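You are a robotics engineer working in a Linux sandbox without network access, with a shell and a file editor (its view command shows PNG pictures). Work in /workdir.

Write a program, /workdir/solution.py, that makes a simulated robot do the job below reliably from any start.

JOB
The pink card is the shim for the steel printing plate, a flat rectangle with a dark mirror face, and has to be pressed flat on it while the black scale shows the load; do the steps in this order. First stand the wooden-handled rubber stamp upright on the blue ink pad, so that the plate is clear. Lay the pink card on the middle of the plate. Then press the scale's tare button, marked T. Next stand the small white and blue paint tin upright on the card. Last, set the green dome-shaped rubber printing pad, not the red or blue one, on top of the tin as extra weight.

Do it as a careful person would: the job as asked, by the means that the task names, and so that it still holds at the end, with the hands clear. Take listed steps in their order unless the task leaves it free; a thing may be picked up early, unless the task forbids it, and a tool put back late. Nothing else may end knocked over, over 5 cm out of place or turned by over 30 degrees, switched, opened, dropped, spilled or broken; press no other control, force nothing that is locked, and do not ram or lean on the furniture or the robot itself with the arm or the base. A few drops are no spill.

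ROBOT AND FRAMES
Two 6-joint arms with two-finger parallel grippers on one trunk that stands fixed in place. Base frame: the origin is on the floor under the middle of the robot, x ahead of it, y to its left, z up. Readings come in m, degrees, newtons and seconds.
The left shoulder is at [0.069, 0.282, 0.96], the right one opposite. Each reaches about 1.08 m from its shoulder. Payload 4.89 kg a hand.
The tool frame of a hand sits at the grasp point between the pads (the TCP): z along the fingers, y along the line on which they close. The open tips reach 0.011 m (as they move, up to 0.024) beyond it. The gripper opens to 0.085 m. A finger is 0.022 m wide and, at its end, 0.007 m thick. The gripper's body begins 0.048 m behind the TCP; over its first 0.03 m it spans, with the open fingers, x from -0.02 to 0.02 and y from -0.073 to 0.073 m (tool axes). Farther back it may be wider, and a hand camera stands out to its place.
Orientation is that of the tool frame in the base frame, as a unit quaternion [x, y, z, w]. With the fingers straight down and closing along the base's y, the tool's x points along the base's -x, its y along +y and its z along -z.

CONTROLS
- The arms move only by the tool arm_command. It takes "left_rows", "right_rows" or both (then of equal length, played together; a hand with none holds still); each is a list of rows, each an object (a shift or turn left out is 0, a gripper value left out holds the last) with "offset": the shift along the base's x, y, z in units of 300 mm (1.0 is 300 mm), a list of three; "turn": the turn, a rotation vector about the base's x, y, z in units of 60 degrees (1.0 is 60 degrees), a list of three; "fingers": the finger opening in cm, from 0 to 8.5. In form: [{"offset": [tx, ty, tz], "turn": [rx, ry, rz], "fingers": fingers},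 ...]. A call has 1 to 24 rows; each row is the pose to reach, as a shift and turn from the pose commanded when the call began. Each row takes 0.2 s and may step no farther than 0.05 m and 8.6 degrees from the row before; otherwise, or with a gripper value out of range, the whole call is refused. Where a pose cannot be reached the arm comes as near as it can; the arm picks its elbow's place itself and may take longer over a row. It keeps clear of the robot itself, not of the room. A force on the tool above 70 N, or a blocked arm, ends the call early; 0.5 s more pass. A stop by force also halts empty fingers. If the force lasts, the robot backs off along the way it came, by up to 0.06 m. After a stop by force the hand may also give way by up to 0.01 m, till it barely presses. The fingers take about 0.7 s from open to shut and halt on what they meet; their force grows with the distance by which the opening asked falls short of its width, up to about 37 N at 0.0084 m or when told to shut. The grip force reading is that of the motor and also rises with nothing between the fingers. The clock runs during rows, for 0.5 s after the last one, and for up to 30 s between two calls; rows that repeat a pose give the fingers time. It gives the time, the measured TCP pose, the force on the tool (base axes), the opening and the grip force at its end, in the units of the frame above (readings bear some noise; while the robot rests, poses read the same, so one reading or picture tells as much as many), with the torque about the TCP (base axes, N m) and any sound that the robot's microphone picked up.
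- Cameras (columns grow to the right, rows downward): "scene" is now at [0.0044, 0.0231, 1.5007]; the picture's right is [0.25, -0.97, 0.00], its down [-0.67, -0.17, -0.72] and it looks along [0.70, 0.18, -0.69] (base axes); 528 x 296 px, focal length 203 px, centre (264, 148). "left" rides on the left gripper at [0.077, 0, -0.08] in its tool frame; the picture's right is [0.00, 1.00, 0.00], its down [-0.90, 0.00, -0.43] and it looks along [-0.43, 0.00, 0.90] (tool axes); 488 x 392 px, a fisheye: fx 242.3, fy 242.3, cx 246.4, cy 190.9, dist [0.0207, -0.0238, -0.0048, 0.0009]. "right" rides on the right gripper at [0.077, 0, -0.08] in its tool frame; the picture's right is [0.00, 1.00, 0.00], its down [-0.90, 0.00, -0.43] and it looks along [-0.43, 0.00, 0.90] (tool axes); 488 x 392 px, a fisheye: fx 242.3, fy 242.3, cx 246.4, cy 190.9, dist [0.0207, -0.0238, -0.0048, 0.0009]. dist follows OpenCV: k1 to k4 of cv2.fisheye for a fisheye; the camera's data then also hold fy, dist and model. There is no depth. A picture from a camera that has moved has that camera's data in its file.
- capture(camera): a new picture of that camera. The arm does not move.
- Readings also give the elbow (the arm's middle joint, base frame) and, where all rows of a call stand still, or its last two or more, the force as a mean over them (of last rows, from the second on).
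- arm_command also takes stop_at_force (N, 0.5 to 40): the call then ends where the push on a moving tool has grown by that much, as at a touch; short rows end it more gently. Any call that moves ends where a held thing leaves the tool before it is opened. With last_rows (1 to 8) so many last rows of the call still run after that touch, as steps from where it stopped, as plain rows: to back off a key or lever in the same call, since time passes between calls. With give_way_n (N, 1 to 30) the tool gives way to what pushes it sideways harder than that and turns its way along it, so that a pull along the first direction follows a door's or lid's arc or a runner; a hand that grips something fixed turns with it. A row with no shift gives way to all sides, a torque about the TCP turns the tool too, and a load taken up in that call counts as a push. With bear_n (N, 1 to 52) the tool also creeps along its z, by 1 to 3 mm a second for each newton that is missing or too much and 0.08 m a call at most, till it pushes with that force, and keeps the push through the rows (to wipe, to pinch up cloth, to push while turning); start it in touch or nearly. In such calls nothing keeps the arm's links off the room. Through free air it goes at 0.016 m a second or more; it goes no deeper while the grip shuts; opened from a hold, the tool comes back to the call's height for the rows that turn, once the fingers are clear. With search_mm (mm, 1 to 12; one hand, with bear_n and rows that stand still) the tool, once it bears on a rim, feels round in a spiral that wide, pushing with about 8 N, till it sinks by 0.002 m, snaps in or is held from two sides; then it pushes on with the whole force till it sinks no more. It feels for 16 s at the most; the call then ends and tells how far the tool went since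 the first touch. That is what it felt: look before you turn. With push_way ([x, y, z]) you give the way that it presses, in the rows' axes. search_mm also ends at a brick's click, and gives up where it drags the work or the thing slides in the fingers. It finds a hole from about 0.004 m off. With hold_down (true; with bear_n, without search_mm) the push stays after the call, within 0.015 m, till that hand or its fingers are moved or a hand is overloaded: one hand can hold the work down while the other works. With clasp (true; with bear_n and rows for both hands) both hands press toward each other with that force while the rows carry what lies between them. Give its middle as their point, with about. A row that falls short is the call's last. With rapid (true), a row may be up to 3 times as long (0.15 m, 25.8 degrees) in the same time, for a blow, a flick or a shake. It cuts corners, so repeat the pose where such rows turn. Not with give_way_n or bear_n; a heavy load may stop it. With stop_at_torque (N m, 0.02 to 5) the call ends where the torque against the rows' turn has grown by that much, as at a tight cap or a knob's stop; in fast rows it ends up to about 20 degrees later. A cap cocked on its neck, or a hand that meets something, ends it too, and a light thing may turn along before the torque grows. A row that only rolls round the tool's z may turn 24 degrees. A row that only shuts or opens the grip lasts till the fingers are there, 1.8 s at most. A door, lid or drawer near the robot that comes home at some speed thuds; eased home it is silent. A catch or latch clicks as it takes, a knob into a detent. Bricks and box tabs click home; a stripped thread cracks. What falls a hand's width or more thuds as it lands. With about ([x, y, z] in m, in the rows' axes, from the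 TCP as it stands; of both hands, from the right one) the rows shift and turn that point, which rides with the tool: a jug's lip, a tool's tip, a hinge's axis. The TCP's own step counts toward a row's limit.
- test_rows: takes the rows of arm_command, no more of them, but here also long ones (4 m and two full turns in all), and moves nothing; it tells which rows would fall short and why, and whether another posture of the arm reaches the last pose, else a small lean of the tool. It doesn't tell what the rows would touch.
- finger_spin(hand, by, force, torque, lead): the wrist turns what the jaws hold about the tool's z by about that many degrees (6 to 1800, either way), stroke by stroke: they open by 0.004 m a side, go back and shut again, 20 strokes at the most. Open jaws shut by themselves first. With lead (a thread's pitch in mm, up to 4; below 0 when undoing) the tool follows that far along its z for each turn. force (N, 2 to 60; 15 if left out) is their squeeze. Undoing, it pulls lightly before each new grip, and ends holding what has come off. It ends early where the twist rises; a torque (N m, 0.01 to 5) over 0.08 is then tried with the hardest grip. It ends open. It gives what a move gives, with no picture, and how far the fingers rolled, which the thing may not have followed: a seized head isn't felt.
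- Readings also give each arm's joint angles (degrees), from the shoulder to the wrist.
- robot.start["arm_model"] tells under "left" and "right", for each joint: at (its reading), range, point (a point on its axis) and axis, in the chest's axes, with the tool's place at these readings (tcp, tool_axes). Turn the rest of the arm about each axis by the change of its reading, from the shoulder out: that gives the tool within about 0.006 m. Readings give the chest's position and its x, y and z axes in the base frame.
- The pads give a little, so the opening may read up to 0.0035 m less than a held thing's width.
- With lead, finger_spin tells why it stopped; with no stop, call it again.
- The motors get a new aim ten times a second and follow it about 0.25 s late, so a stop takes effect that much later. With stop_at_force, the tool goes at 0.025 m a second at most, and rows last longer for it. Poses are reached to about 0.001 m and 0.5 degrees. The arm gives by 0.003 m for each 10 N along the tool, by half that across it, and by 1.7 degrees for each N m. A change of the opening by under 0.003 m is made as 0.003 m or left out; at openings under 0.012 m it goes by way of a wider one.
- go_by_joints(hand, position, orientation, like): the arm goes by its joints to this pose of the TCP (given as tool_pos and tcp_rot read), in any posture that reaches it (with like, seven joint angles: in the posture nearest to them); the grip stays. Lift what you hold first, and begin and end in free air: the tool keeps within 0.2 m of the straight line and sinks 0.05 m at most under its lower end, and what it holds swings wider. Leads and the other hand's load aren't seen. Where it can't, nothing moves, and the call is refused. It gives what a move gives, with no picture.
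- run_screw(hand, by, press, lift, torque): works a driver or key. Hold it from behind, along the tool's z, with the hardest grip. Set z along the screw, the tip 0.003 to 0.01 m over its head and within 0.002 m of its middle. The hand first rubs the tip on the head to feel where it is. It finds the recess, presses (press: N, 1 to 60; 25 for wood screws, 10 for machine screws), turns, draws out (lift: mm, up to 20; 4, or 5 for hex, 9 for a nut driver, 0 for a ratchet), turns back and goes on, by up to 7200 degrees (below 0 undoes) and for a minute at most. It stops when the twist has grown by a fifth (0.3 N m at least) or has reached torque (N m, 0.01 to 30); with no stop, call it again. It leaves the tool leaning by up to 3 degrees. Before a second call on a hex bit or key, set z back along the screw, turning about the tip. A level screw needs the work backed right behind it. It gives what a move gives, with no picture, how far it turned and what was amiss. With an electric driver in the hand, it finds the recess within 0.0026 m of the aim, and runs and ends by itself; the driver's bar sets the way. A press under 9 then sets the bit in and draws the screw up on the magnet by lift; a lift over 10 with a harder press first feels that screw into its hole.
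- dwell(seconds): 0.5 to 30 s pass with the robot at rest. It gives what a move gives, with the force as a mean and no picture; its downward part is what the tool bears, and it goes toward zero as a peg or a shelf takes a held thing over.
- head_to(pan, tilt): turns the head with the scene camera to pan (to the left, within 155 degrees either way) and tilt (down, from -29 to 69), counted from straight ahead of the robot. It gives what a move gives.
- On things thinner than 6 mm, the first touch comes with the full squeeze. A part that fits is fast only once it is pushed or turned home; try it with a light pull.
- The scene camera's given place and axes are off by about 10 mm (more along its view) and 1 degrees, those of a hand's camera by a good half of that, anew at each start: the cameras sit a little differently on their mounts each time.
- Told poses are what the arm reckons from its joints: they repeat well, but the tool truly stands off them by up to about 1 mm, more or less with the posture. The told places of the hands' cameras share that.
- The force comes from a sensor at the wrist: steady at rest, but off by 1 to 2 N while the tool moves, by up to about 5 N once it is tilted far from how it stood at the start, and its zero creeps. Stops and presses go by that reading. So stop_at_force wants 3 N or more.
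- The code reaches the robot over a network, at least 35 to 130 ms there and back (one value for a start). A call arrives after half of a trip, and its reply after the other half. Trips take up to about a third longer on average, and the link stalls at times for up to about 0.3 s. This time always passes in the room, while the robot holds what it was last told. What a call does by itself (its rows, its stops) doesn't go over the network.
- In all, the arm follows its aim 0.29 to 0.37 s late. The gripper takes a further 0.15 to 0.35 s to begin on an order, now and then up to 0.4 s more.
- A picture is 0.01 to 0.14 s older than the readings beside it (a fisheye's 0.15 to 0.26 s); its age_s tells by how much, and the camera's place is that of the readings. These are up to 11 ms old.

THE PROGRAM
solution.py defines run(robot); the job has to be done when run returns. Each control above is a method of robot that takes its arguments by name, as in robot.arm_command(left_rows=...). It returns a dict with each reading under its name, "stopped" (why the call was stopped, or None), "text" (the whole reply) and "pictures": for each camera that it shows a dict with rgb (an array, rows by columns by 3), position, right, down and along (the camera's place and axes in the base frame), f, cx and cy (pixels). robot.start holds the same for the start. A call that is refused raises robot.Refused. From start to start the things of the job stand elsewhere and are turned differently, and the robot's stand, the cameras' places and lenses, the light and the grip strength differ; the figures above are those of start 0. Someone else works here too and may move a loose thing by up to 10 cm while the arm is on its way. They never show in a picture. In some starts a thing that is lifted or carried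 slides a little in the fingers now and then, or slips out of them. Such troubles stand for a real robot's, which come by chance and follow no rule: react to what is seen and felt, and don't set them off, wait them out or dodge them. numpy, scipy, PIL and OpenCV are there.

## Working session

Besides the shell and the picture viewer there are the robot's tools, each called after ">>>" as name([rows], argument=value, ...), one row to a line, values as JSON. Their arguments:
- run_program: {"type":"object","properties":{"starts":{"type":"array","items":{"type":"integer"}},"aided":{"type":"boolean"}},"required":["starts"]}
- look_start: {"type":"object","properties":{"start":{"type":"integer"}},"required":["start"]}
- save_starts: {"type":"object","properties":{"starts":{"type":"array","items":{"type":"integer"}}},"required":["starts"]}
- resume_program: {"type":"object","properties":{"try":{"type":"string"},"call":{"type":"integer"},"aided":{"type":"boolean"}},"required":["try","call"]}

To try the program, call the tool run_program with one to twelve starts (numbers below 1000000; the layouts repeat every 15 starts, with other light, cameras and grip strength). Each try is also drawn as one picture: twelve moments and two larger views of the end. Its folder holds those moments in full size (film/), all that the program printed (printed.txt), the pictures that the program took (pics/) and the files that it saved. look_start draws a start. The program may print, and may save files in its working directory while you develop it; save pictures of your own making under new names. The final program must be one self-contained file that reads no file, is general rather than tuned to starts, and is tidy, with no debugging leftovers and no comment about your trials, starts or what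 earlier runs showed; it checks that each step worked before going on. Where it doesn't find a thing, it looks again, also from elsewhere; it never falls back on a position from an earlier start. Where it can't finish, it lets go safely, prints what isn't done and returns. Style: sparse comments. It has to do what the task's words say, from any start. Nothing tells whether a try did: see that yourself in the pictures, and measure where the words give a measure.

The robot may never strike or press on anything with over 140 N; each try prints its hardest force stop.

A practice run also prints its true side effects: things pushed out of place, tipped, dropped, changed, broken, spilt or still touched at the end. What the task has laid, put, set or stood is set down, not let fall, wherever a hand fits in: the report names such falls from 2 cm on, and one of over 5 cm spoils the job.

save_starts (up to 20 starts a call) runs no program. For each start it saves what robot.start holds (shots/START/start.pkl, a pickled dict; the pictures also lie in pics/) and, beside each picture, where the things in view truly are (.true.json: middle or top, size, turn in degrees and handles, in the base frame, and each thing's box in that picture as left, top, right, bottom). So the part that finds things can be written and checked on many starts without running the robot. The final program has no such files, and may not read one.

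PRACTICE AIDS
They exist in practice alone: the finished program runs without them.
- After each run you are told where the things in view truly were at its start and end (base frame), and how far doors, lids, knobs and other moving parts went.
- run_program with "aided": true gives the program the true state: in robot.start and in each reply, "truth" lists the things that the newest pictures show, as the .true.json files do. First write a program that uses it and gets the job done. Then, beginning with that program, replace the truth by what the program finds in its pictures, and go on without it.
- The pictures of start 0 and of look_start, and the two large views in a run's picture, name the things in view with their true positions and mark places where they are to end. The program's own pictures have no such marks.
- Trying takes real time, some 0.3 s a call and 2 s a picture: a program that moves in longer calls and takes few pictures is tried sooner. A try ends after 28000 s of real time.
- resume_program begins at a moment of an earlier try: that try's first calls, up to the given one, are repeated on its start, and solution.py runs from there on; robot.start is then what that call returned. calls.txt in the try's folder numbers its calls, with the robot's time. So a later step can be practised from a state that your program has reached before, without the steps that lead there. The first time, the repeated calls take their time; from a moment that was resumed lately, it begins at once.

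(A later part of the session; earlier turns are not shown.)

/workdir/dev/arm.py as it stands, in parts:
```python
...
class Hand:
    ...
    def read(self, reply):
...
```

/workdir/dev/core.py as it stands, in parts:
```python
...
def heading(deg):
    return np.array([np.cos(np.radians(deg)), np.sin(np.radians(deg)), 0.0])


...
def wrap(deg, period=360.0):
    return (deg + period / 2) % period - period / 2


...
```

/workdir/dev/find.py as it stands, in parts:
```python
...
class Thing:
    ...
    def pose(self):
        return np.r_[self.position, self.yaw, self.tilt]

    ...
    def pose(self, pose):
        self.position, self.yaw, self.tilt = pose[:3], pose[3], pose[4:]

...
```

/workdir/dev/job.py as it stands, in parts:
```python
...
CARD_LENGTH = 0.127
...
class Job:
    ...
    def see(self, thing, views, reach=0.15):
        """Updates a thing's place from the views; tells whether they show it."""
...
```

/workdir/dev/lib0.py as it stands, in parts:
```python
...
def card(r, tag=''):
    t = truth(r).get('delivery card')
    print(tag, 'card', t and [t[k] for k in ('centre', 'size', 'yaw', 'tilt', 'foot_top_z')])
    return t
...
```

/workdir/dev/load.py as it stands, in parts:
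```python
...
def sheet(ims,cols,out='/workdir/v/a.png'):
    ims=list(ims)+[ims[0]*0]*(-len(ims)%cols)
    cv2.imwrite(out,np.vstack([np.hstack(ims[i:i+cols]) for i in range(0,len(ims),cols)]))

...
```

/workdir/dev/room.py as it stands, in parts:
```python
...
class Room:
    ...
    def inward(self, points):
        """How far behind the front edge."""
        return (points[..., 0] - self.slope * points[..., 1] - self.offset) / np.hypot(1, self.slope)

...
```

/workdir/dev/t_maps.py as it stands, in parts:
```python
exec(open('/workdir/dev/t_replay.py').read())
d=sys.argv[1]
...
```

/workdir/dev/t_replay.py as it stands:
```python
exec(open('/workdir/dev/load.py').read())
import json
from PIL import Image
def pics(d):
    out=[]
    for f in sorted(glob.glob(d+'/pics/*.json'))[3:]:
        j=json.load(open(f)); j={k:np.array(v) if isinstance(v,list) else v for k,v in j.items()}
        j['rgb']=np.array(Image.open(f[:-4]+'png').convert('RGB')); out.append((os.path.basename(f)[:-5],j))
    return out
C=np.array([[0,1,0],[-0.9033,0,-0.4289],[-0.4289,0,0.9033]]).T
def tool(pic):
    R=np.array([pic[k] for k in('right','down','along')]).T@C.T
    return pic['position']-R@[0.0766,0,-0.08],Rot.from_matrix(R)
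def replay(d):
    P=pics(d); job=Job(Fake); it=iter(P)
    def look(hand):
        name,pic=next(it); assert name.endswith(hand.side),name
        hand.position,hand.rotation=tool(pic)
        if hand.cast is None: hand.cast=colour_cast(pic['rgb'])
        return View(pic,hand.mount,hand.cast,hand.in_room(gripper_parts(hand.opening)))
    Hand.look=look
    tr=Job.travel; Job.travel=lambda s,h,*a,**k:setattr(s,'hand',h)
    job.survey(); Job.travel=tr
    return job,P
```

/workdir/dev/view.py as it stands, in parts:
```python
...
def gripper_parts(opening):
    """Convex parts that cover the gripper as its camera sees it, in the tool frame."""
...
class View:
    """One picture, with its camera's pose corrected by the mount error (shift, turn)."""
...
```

View /workdir/v/a.png

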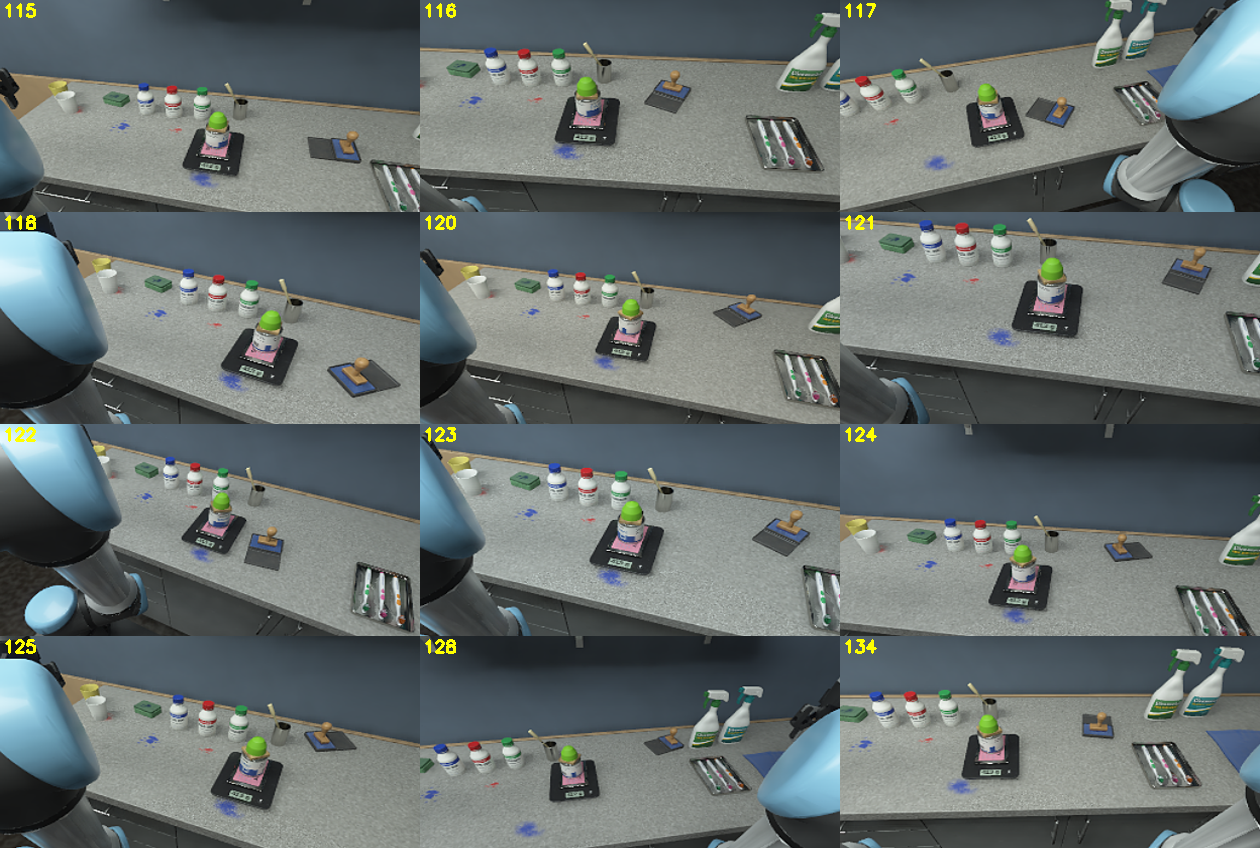

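>>> run_program(starts=[126,127,129,70013,523425,999983], aided=false)

```text
start 126: the program ran to its end; ended at 292 s after 168 calls; force stops 0; side effects: none; picture: runs/022_start126/film.png
truly, at the start (base frame, m): rubber stamp middle [0.6, 0.11, 0.977], turned 90.0 degrees; stamp pad top [0.58, -0.062, 0.924], turned -86.0 degrees; delivery card middle [0.412, -0.192, 0.911], turned 17.0 degrees; steel printing plate middle [0.6, 0.11, 0.933], turned 90.0 degrees; ink scale tare button middle [0.492, 0.055, 0.929], slid to -0.0 (shut 0.0, open 0.002); small enamel tin middle [0.621, 0.411, 0.946], turned -75.0 degrees; spare printing pad middle [0.398, 0.514, 0.938], turned 159.0 degrees; ink pad middle [0.616, -0.059, 0.918], turned -86.0 degrees; ink scale middle [0.578, 0.11, 0.919], turned -90.0 degrees; red ink cap middle [0.778, 0.36, 1.033], turned -82.0 degrees; blue ink cap middle [0.778, 0.47, 1.033], turned -90.0 degrees; thinner cap middle [0.788, 0.25, 1.033], turned -96.0 degrees
truly, at the end (base frame, m): rubber stamp middle [0.58, -0.062, 0.963], turned 97.0 degrees; stamp pad top [0.58, -0.062, 0.924], turned -86.0 degrees; delivery card middle [0.602, 0.11, 0.939], turned 0.0 degrees; steel printing plate middle [0.6, 0.11, 0.933], turned 90.0 degrees; ink scale tare button middle [0.492, 0.055, 0.929], slid to -0.0 (shut 0.0, open 0.002); small enamel tin middle [0.604, 0.11, 0.976], turned -75.0 degrees; spare printing pad middle [0.602, 0.111, 1.04], turned 159.0 degrees; printed orange-grip toothbrush middle [0.528, -0.47, 0.923], turned -178.0 degrees; printed pink-grip toothbrush middle [0.528, -0.43, 0.923], turned 180.0 degrees; steel curing tray middle [0.528, -0.43, 0.918], turned 90.0 degrees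; printed green-grip toothbrush middle [0.528, -0.39, 0.923], turned 178.0 degrees; microfibre cloth middle [0.579, -0.811, 0.913], its own corners [[0.444, -0.673, 0.913], [0.44, -0.937, 0.913], [0.707, -0.944, 0.913], [0.71, -0.681, 0.914]], 100% lying open; white mixing cup middle [0.72, 0.78, 0.95], turned 90.0 degrees; blue ink cap middle [0.778, 0.47, 1.033], turned -90.0 degrees; solvent spray trigger middle [0.808, -0.493, 1.135], turned to -0.0 degrees (shut 0.0, open 20.0); glass cleaner trigger middle [0.828, -0.643, 1.135], turned to -0.0 degrees (shut 0.0, open 20.0)
truly, parts that move: ink scale tare button slides from 0 (shut) to 2 (open) mm: -0 at the start, -0 to 1.5 on the way, -0 at the end; solvent spray trigger turns from 0 (shut) to 20 (open) degrees: -0 at the start, -0 to -0 on the way, -0 at the end; top ink bench drawer slides from 0 (shut) to 475 (open) mm: 0 at the start, 0 to 0 on the way, 0 at the end; glass cleaner trigger turns from 0 (shut) to 20 (open) degrees: -0 at the start, -0 to -0 on the way, -0 at the end; second ink bench drawer slides from 0 (shut) to 475 (open) mm: 0 at the start, 0 to 0 on the way, 0 at the end

start 127: the program ran to its end; ended at 350 s after 206 calls; force stops 0; side effects: none; picture: runs/022_start127/film.png
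truly, at the start (base frame, m): rubber stamp middle [0.623, 0.03, 0.977], turned 90.0 degrees; stamp pad top [0.601, -0.193, 0.924], turned -152.0 degrees; delivery card middle [0.365, -0.25, 0.911], turned -85.0 degrees; steel printing plate middle [0.623, 0.03, 0.933], turned 90.0 degrees; ink scale tare button middle [0.515, -0.025, 0.929], slid to -0.0 (shut 0.0, open 0.002); small enamel tin middle [0.602, 0.425, 0.946], turned -11.0 degrees; spare printing pad middle [0.425, 0.155, 0.938], turned 101.0 degrees; ink pad middle [0.618, -0.225, 0.918], turned -152.0 degrees; ink scale middle [0.601, 0.03, 0.919], turned -90.0 degrees; thinner cap middle [0.738, 0.25, 1.033], turned -96.0 degrees; red ink cap middle [0.728, 0.36, 1.033], turned -82.0 degrees; thinner bottle middle [0.738, 0.25, 0.974], turned -96.0 degrees; stirring stick middle [0.768, 0.13, 0.988], turned 90.0 degrees; printed green-grip toothbrush middle [0.551, -0.47, 0.923], turned 178.0 degrees; red ink bottle middle [0.728, 0.36, 0.974], turned -82.0 degrees; blue ink cap middle [0.728, 0.47, 1.033], turned -90.0 degrees
truly, at the end (base frame, m): rubber stamp middle [0.601, -0.192, 0.963], turned 31.0 degrees; stamp pad top [0.601, -0.193, 0.924], turned -152.0 degrees; delivery card middle [0.624, 0.03, 0.939], turned 0.0 degrees; steel printing plate middle [0.623, 0.03, 0.933], turned 90.0 degrees; ink scale tare button middle [0.515, -0.025, 0.929], slid to -0.0 (shut 0.0, open 0.002); small enamel tin middle [0.625, 0.03, 0.976], turned -11.0 degrees; spare printing pad middle [0.625, 0.031, 1.04], turned 101.0 degrees; printed orange-grip toothbrush middle [0.551, -0.55, 0.923], turned -178.0 degrees; printed pink-grip toothbrush middle [0.551, -0.51, 0.923], turned 180.0 degrees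; steel curing tray middle [0.551, -0.51, 0.918], turned 90.0 degrees; printed green-grip toothbrush middle [0.551, -0.47, 0.923], turned 178.0 degrees; microfibre cloth middle [0.529, -0.811, 0.913], its own corners [[0.394, -0.673, 0.913], [0.39, -0.937, 0.913], [0.657, -0.944, 0.913], [0.66, -0.681, 0.914]], 100% lying open; solvent spray trigger middle [0.758, -0.493, 1.135], turned to -0.0 degrees (shut 0.0, open 20.0); blue ink cap middle [0.728, 0.47, 1.033], turned -90.0 degrees; white mixing cup middle [0.67, 0.78, 0.95], turned 90.0 degrees; solvent spray middle [0.758, -0.53, 1.045], turned -90.0 degrees
truly, parts that move: ink scale tare button slides from 0 (shut) to 2 (open) mm: -0 at the start, -0 to 1.5 on the way, -0 at the end; glass cleaner trigger turns from 0 (shut) to 20 (open) degrees: -0 at the start, -0 to -0 on the way, -0 at the end; solvent spray trigger turns from 0 (shut) to 20 (open) degrees: -0 at the start, -0 to -0 on the way, -0 at the end; top ink bench drawer slides from 0 (shut) to 475 (open) mm: 0 at the start, 0 to 0 on the way, 0 at the end

start 129: the program ran to its end; ended at 304 s after 168 calls; force stops 0; side effects: none; picture: runs/022_start129/film.png
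truly, at the start (base frame, m): rubber stamp middle [0.55, 0.073, 0.977], turned 90.0 degrees; stamp pad top [0.67, -0.208, 0.924], turned -94.0 degrees; delivery card middle [0.366, -0.124, 0.911], turned -49.0 degrees; steel printing plate middle [0.55, 0.073, 0.933], turned 90.0 degrees; ink scale tare button middle [0.442, 0.018, 0.929], slid to -0.0 (shut 0.0, open 0.002); small enamel tin middle [0.604, 0.369, 0.946], turned 147.0 degrees; spare printing pad middle [0.36, 0.239, 0.938], turned -165.0 degrees; red ink cap middle [0.728, 0.36, 1.033], turned -82.0 degrees; thinner cap middle [0.738, 0.25, 1.033], turned -96.0 degrees; printed green-grip toothbrush middle [0.478, -0.427, 0.923], turned 178.0 degrees; printed pink-grip toothbrush middle [0.478, -0.467, 0.923], turned 180.0 degrees; blue ink cap middle [0.728, 0.47, 1.033], turned -90.0 degrees; ink pad middle [0.706, -0.211, 0.918], turned -94.0 degrees; steel curing tray middle [0.478, -0.467, 0.918], turned 90.0 degrees; red ink bottle middle [0.728, 0.36, 0.974], turned -82.0 degrees; thinner bottle middle [0.738, 0.25, 0.974], turned -96.0 degrees
truly, at the end (base frame, m): rubber stamp middle [0.669, -0.207, 0.963], turned 87.0 degrees; stamp pad top [0.67, -0.208, 0.924], turned -94.0 degrees; delivery card middle [0.55, 0.074, 0.939], turned 0.0 degrees; steel printing plate middle [0.55, 0.073, 0.933], turned 90.0 degrees; small enamel tin middle [0.55, 0.075, 0.976], turned 150.0 degrees; spare printing pad middle [0.55, 0.076, 1.04], turned -165.0 degrees; printed orange-grip toothbrush middle [0.478, -0.507, 0.923], turned -178.0 degrees; printed pink-grip toothbrush middle [0.478, -0.467, 0.923], turned 180.0 degrees; steel curing tray middle [0.478, -0.467, 0.918], turned 90.0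 degrees; printed green-grip toothbrush middle [0.478, -0.427, 0.923], turned 178.0 degrees; microfibre cloth middle [0.529, -0.811, 0.913], its own corners [[0.394, -0.673, 0.913], [0.39, -0.937, 0.913], [0.657, -0.944, 0.913], [0.66, -0.681, 0.914]], 100% lying open; glass cleaner trigger middle [0.778, -0.643, 1.135], turned to -0.0 degrees (shut 0.0, open 20.0); solvent spray trigger middle [0.758, -0.493, 1.135], turned to -0.0 degrees (shut 0.0, open 20.0); blue ink cap middle [0.728, 0.47, 1.033], turned -90.0 degrees; white mixing cup middle [0.67, 0.78, 0.95], turned 90.0 degrees; solvent spray middle [0.758, -0.53, 1.045], turned -90.0 degrees
truly, parts that move: ink scale tare button slides from 0 (shut) to 2 (open) mm: -0 at the start, -0 to 1.5 on the way, -0 at the end; glass cleaner trigger turns from 0 (shut) to 20 (open) degrees: -0 at the start, -0 to -0 on the way, -0 at the end; solvent spray trigger turns from 0 (shut) to 20 (open) degrees: -0 at the start, -0 to -0 on the way, -0 at the end; top ink bench drawer slides from 0 (shut) to 475 (open) mm: 0 at the start, 0 to 0 on the way, 0 at the end

start 70013: the program ran to its end; ended at 334 s after 184 calls; force stops 0; side effects: none; picture: runs/022_start70013/film.png
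truly, at the start (base frame, m): rubber stamp middle [0.623, 0.03, 0.977], turned 90.0 degrees; stamp pad top [0.799, -0.409, 0.924], turned 17.0 degrees; delivery card middle [0.538, -0.185, 0.911], turned 98.0 degrees; steel printing plate middle [0.623, 0.03, 0.933], turned 90.0 degrees; ink scale tare button middle [0.515, -0.025, 0.929], slid to -0.0 (shut 0.0, open 0.002); small enamel tin middle [0.825, 0.398, 0.946], turned 99.0 degrees; spare printing pad middle [0.546, 0.399, 0.938], turned -25.0 degrees; red ink cap middle [0.728, 0.36, 1.033], turned -82.0 degrees; blue ink cap middle [0.728, 0.47, 1.033], turned -90.0 degrees; thinner cap middle [0.738, 0.25, 1.033], turned -96.0 degrees; red ink bottle middle [0.728, 0.36, 0.974], turned -82.0 degrees; blue ink bottle middle [0.728, 0.47, 0.974], turned -90.0 degrees; thinner bottle middle [0.738, 0.25, 0.974], turned -96.0 degrees; ink scale middle [0.601, 0.03, 0.919], turned -90.0 degrees; stirring stick middle [0.768, 0.13, 0.988], turned 90.0 degrees; spent sponge middle [0.778, 0.63, 0.926]
truly, at the end (base frame, m): rubber stamp middle [0.797, -0.408, 0.963], turned 15.0 degrees; stamp pad top [0.799, -0.409, 0.924], turned 17.0 degrees; delivery card middle [0.623, 0.03, 0.939], turned -180.0 degrees; steel printing plate middle [0.623, 0.03, 0.933], turned 90.0 degrees; ink scale tare button middle [0.515, -0.025, 0.929], slid to -0.0 (shut 0.0, open 0.002); small enamel tin middle [0.624, 0.032, 0.976], turned 99.0 degrees; spare printing pad middle [0.624, 0.032, 1.04], turned -25.0 degrees; printed orange-grip toothbrush middle [0.551, -0.55, 0.923], turned -178.0 degrees; printed pink-grip toothbrush middle [0.551, -0.51, 0.923], turned 180.0 degrees; steel curing tray middle [0.551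, -0.51, 0.918], turned 90.0 degrees; printed green-grip toothbrush middle [0.551, -0.47, 0.923], turned 178.0 degrees; microfibre cloth middle [0.529, -0.811, 0.913], its own corners [[0.394, -0.673, 0.913], [0.39, -0.937, 0.913], [0.657, -0.944, 0.913], [0.66, -0.681, 0.914]], 100% lying open; glass cleaner trigger middle [0.778, -0.643, 1.135], turned to -0.0 degrees (shut 0.0, open 20.0); solvent spray trigger middle [0.758, -0.493, 1.135], turned to -0.0 degrees (shut 0.0, open 20.0); blue ink cap middle [0.728, 0.47, 1.033], turned -90.0 degrees; white mixing cup middle [0.67, 0.78, 0.95], turned 90.0 degrees
truly, parts that move: ink scale tare button slides from 0 (shut) to 2 (open) mm: -0 at the start, -0 to 1.4 on the way, -0 at the end; glass cleaner trigger turns from 0 (shut) to 20 (open) degrees: -0 at the start, -0 to -0 on the way, -0 at the end; solvent spray trigger turns from 0 (shut) to 20 (open) degrees: -0 at the start, -0 to -0 on the way, -0 at the end; top ink bench drawer slides from 0 (shut) to 475 (open) mm: 0 at the start, 0 to 0 on the way, 0 at the end

start 523425: the program ran to its end; ended at 329 s after 189 calls; force stops 0; side effects: none; picture: runs/022_start523425/film.png
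truly, at the start (base frame, m): rubber stamp middle [0.65, 0.133, 0.977], turned 90.0 degrees; stamp pad top [0.908, -0.267, 0.924], turned 42.0 degrees; delivery card middle [0.683, -0.071, 0.911], turned 162.0 degrees; steel printing plate middle [0.65, 0.133, 0.933], turned 90.0 degrees; ink scale tare button middle [0.542, 0.078, 0.929], slid to -0.0 (shut 0.0, open 0.002); small enamel tin middle [0.55, 0.39, 0.946], turned 72.0 degrees; spare printing pad middle [0.47, 0.274, 0.938], turned -123.0 degrees; red ink cap middle [0.828, 0.36, 1.033], turned -82.0 degrees; blue ink cap middle [0.828, 0.47, 1.033], turned -90.0 degrees; red ink bottle middle [0.828, 0.36, 0.974], turned -82.0 degrees; blue ink bottle middle [0.828, 0.47, 0.974], turned -90.0 degrees; thinner cap middle [0.838, 0.25, 1.033], turned -96.0 degrees; thinner bottle middle [0.838, 0.25, 0.974], turned -96.0 degrees; ink scale middle [0.628, 0.133, 0.919], turned -90.0 degrees; stirring stick middle [0.868, 0.13, 0.988], turned 90.0 degrees; spent sponge middle [0.878, 0.63, 0.926]
truly, at the end (base frame, m): rubber stamp middle [0.907, -0.267, 0.963], turned 46.0 degrees; stamp pad top [0.908, -0.267, 0.924], turned 42.0 degrees; delivery card middle [0.652, 0.132, 0.939], turned -180.0 degrees; steel printing plate middle [0.65, 0.133, 0.933], turned 90.0 degrees; ink scale tare button middle [0.542, 0.078, 0.929], slid to -0.0 (shut 0.0, open 0.002); small enamel tin middle [0.653, 0.132, 0.976], turned 75.0 degrees; spare printing pad middle [0.654, 0.134, 1.04], turned -121.0 degrees; printed orange-grip toothbrush middle [0.578, -0.447, 0.923], turned -178.0 degrees; printed pink-grip toothbrush middle [0.578, -0.407, 0.923], turned 180.0 degrees; steel curing tray middle [0.578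, -0.407, 0.918], turned 90.0 degrees; microfibre cloth middle [0.629, -0.811, 0.913], its own corners [[0.494, -0.673, 0.913], [0.49, -0.937, 0.913], [0.757, -0.944, 0.913], [0.76, -0.681, 0.914]], 100% lying open; printed green-grip toothbrush middle [0.578, -0.367, 0.923], turned 178.0 degrees; white mixing cup middle [0.77, 0.78, 0.95], turned 90.0 degrees
truly, parts that move: ink scale tare button slides from 0 (shut) to 2 (open) mm: -0 at the start, -0 to 1.4 on the way, -0 at the end; solvent spray trigger turns from 0 (shut) to 20 (open) degrees: -0 at the start, -0 to -0 on the way, -0 at the end; glass cleaner trigger turns from 0 (shut) to 20 (open) degrees: -0 at the start, -0 to -0 on the way, -0 at the end; left ink bench cupboard door turns from 0 (shut) to 94 (open) degrees: 0 at the start, 0 to 0 on the way, 0 at the end; top ink bench drawer slides from 0 (shut) to 475 (open) mm: 0 at the start, 0 to 0 on the way, 0 at the end
the green pad has moved

start 999983: the program ran to its end; ended at 393 s after 215 calls; force stops 0; side effects: none; picture: runs/022_start999983/film.png
truly, at the start (base frame, m): rubber stamp middle [0.623, 0.03, 0.977], turned 90.0 degrees; stamp pad top [0.799, -0.409, 0.924], turned 17.0 degrees; delivery card middle [0.538, -0.185, 0.911], turned 98.0 degrees; steel printing plate middle [0.623, 0.03, 0.933], turned 90.0 degrees; ink scale tare button middle [0.515, -0.025, 0.929], slid to -0.0 (shut 0.0, open 0.002); small enamel tin middle [0.825, 0.398, 0.946], turned 99.0 degrees; spare printing pad middle [0.546, 0.399, 0.938], turned -25.0 degrees; ink scale middle [0.601, 0.03, 0.919], turned -90.0 degrees; red ink cap middle [0.728, 0.36, 1.033], turned -82.0 degrees; thinner cap middle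 [0.738, 0.25, 1.033], turned -96.0 degrees; blue ink cap middle [0.728, 0.47, 1.033], turned -90.0 degrees; red ink bottle middle [0.728, 0.36, 0.974], turned -82.0 degrees; thinner bottle middle [0.738, 0.25, 0.974], turned -96.0 degrees; blue ink bottle middle [0.728, 0.47, 0.974], turned -90.0 degrees; stirring stick middle [0.768, 0.13, 0.988], turned 90.0 degrees; stick pot middle [0.768, 0.11, 0.947], turned 90.0 degrees
truly, at the end (base frame, m): rubber stamp middle [0.798, -0.406, 0.963], turned 17.0 degrees; stamp pad top [0.799, -0.409, 0.924], turned 17.0 degrees; delivery card middle [0.627, 0.03, 0.939], turned -180.0 degrees; steel printing plate middle [0.623, 0.03, 0.933], turned 90.0 degrees; ink scale tare button middle [0.515, -0.025, 0.929], slid to -0.0 (shut 0.0, open 0.002); small enamel tin middle [0.627, 0.033, 0.976], turned 89.0 degrees; spare printing pad middle [0.626, 0.033, 1.04], turned -30.0 degrees; printed orange-grip toothbrush middle [0.551, -0.55, 0.923], turned -178.0 degrees; printed pink-grip toothbrush middle [0.551, -0.51, 0.923], turned 180.0 degrees; steel curing tray middle [0.551, -0.51, 0.918], turned 90.0 degrees; printed green-grip toothbrush middle [0.551, -0.47, 0.923], turned 178.0 degrees; microfibre cloth middle [0.529, -0.811, 0.913], its own corners [[0.394, -0.673, 0.913], [0.39, -0.937, 0.913], [0.657, -0.944, 0.913], [0.66, -0.681, 0.914]], 100% lying open; glass cleaner trigger middle [0.778, -0.643, 1.135], turned to -0.0 degrees (shut 0.0, open 20.0); solvent spray trigger middle [0.758, -0.493, 1.135], turned to -0.0 degrees (shut 0.0, open 20.0); blue ink cap middle [0.728, 0.47, 1.033], turned -90.0 degrees; white mixing cup middle [0.67, 0.78, 0.95], turned 90.0 degrees
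truly, parts that move: ink scale tare button slides from 0 (shut) to 2 (open) mm: -0 at the start, -0 to 1.5 on the way, -0 at the end; glass cleaner trigger turns from 0 (shut) to 20 (open) degrees: -0 at the start, -0 to -0 on the way, -0 at the end; solvent spray trigger turns from 0 (shut) to 20 (open) degrees: -0 at the start, -0 to -0 on the way, -0 at the end; top ink bench drawer slides from 0 (shut) to 475 (open) mm: 0 at the start, 0 to 0 on the way, 0 at the end
the fingers did not close on the card
```

```bash
cd /workdir; cmp solution.py runs/022_start126/solution.py && cmp solution.py runs/021_start115/solution.py && echo same; grep -n "#" solution.py; python3 - <<'E'
import cv2,glob,numpy as np
ims=[]
def cell(f,t):
    im=cv2.imread(f); h,w=im.shape[:2]
    c=cv2.resize(im[int(.1*h):int(.78*h),int(.15*w):int(.9*w)],(420,214),interpolation=cv2.INTER_CUBIC)
    cv2.putText(c,t,(3,16),0,0.55,(0,255,255),2); return c
for d in sorted(glob.glob('runs/022_start*')): ims.append(cell(sorted(glob.glob(d+'/film/11_*'))[0],d.split('start')[1]+' end'))
for f in sorted(glob.glob('runs/022_start999983/film/*'))[4:10]: ims.append(cell(f,'999983 '+f.split('_')[-1][:-4]))
cv2.imwrite('v/a.png',np.vstack([np.hstack(ims[i:i+3]) for i in range(0,12,3)]))
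E
```

```text
same
18:CARRY = 0.044  # clearance under a load: more than it can slide in the fingers
111:# hue, its tolerance, least saturation and least chroma; the bench is grey and has brightness 1
509:# in the plate's frame: middle along x, half length, half width, foot and top
880:# height of the TCP over the foot, width there, and the opening that clears it
882:# x, distance out from the middle of the work, yaw outwards, lean and number of pictures
911:        self.mapped = None  # where the ink pad was when the bench was mapped; None while the map is in doubt
917:    # --- moving about
967:    # --- looking
1097:    # --- stamp, tin and pad
1190:    # --- card
1339:    # --- tare
1362:    # --- the whole job
```

View /workdir/v/a.png

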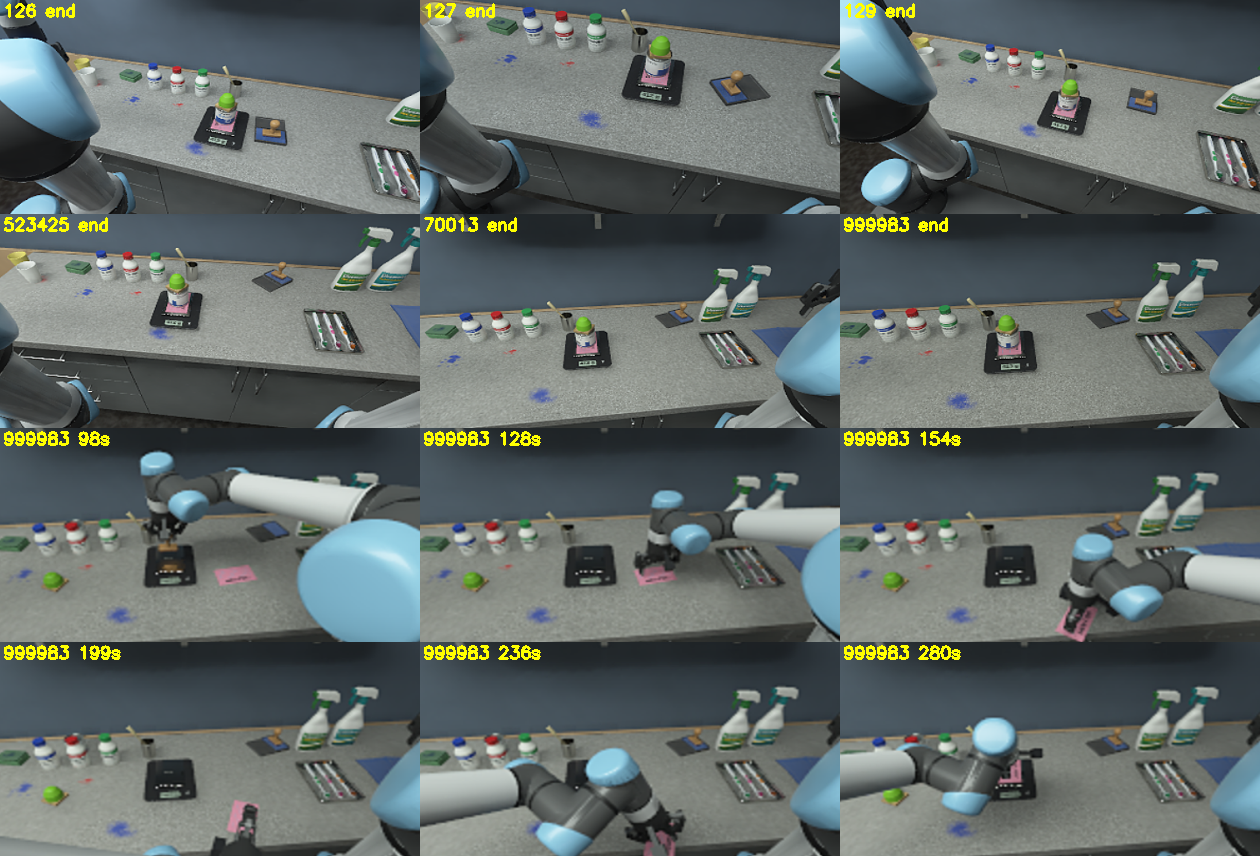

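```bash
cd /workdir && grep -v dwell runs/022_start999983/calls.txt | awk '$2>150 && $2<262' | sed 's/ s arm_command/a/; s/ s capture/C/' | tr '\n' ';'; echo; cat > /tmp/p.py <<'E'
exec(open('/workdir/dev/t_replay.py').read())
job,P=replay('/workdir/runs/022_start999983')
ims=[]
for n,p in P:
    k=int(n[:3])
    if 95<k<185:
        h=job.hands[n.endswith('right')]; a,R=tool(p)
        v=View(p,h.mount,h.cast,[g@R.as_matrix().T+a for g in gripper_parts(0.085)])
        ok=job.see(job.card,[v],reach=0.4)
        near=job.card.position-CARD_LENGTH/2*heading(wrap(job.card.yaw,180))
        print(n,a.round(3),ok,job.card.pose[:4].round(3),'overhang %.3f'%-job.room.inward(near))
        im=cv2.resize(p['rgb'][:,:,::-1],(244,196)); cv2.putText(im,n,(3,14),0,0.45,(0,255,255)); ims.append(im)
sheet(ims,5)
E
python3 /tmp/p.py
```

```text
89 150.7C;90 151.9a;91 153.7a;92 156.0a;93 157.9a;95 159.0C;96 164.8a;97 165.6a;98 167.5a;99 173.1a;100 176.9a;101 177.8a;103 178.9C;104 180.9a;105 183.6a;106 185.2a;107 187.9a;108 189.6a;109 191.5a;110 193.1a;112 194.3C;113 197.7a;114 198.7a;115 204.2a;116 208.8a;118 209.9C;119 213.7a;121 214.8C;122 216.2a;123 218.1a;124 223.6a;125 225.1a;126 226.8a;128 227.9C;129 230.0a;130 235.6a;131 239.1a;132 240.1a;134 241.2C;135 243.3a;136 245.8a;137 247.5a;138 250.2a;139 252.0a;140 253.7a;141 258.6a;142 260.0a;144 261.1C;
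101_right [ 0.328 -0.157  1.02 ] True [  0.355  -0.152   0.91  146.284] overhang 0.006
105_right [ 0.355 -0.152  1.015] True [  0.354  -0.152   0.91  146.372] overhang 0.006
108_right [ 0.355 -0.153  0.937] True [  0.355  -0.152   0.91  146.248] overhang 0.006
115_right [ 0.329 -0.158  1.019] True [  0.334  -0.158   0.91  158.98 ] overhang 0.034
125_left [ 0.259 -0.129  1.005] True [  0.334  -0.158   0.91  158.896] overhang 0.033
135_left [ 0.283 -0.138  1.041] True [  0.413  -0.184   0.91  158.444] overhang -0.046
143_left [ 0.415 -0.183  1.014] True [  0.412  -0.185   0.91  158.41 ] overhang -0.045
146_left [ 0.412 -0.185  0.938] True [  0.412  -0.185   0.91  158.559] overhang -0.045
154_left [ 0.327 -0.156  1.018] True [  0.334  -0.159   0.91  160.334] overhang 0.034
161_left [ 0.258 -0.131  1.005] True [  0.334  -0.157   0.91  160.257] overhang 0.033
172_left [0.595 0.03  1.062] False [  0.334  -0.157   0.91  160.257] overhang 0.033
181_left [0.536 0.031 1.065] True [  0.627   0.032   0.938 180.053] overhang -0.256
183_left [0.536 0.031 1.065] True [  0.627   0.032   0.938 180.059] overhang -0.256
```

View /workdir/v/a.png

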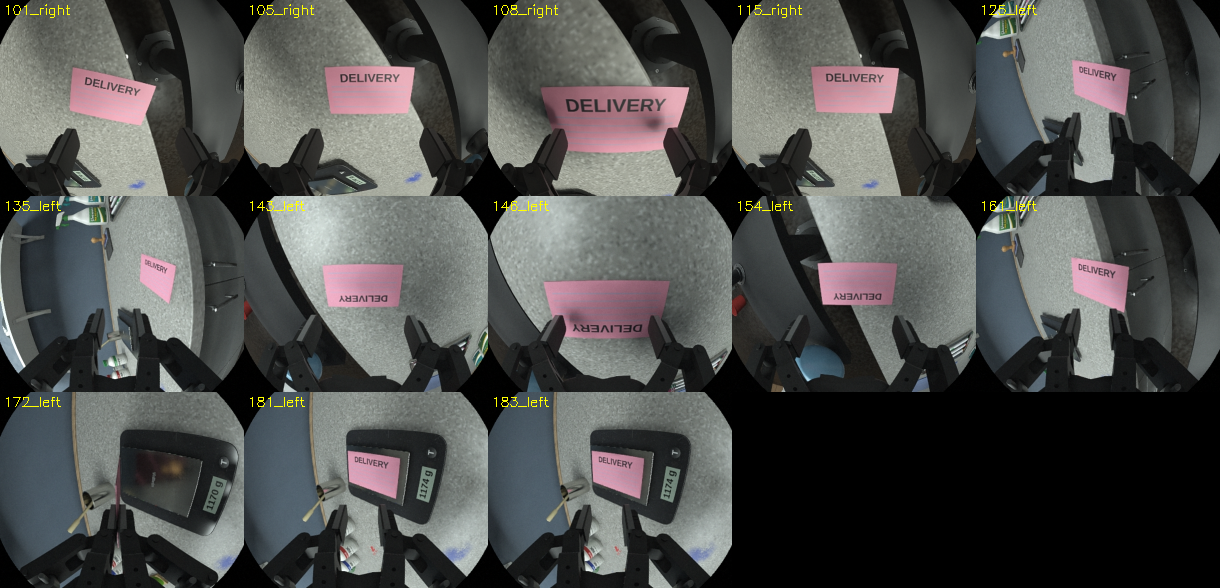

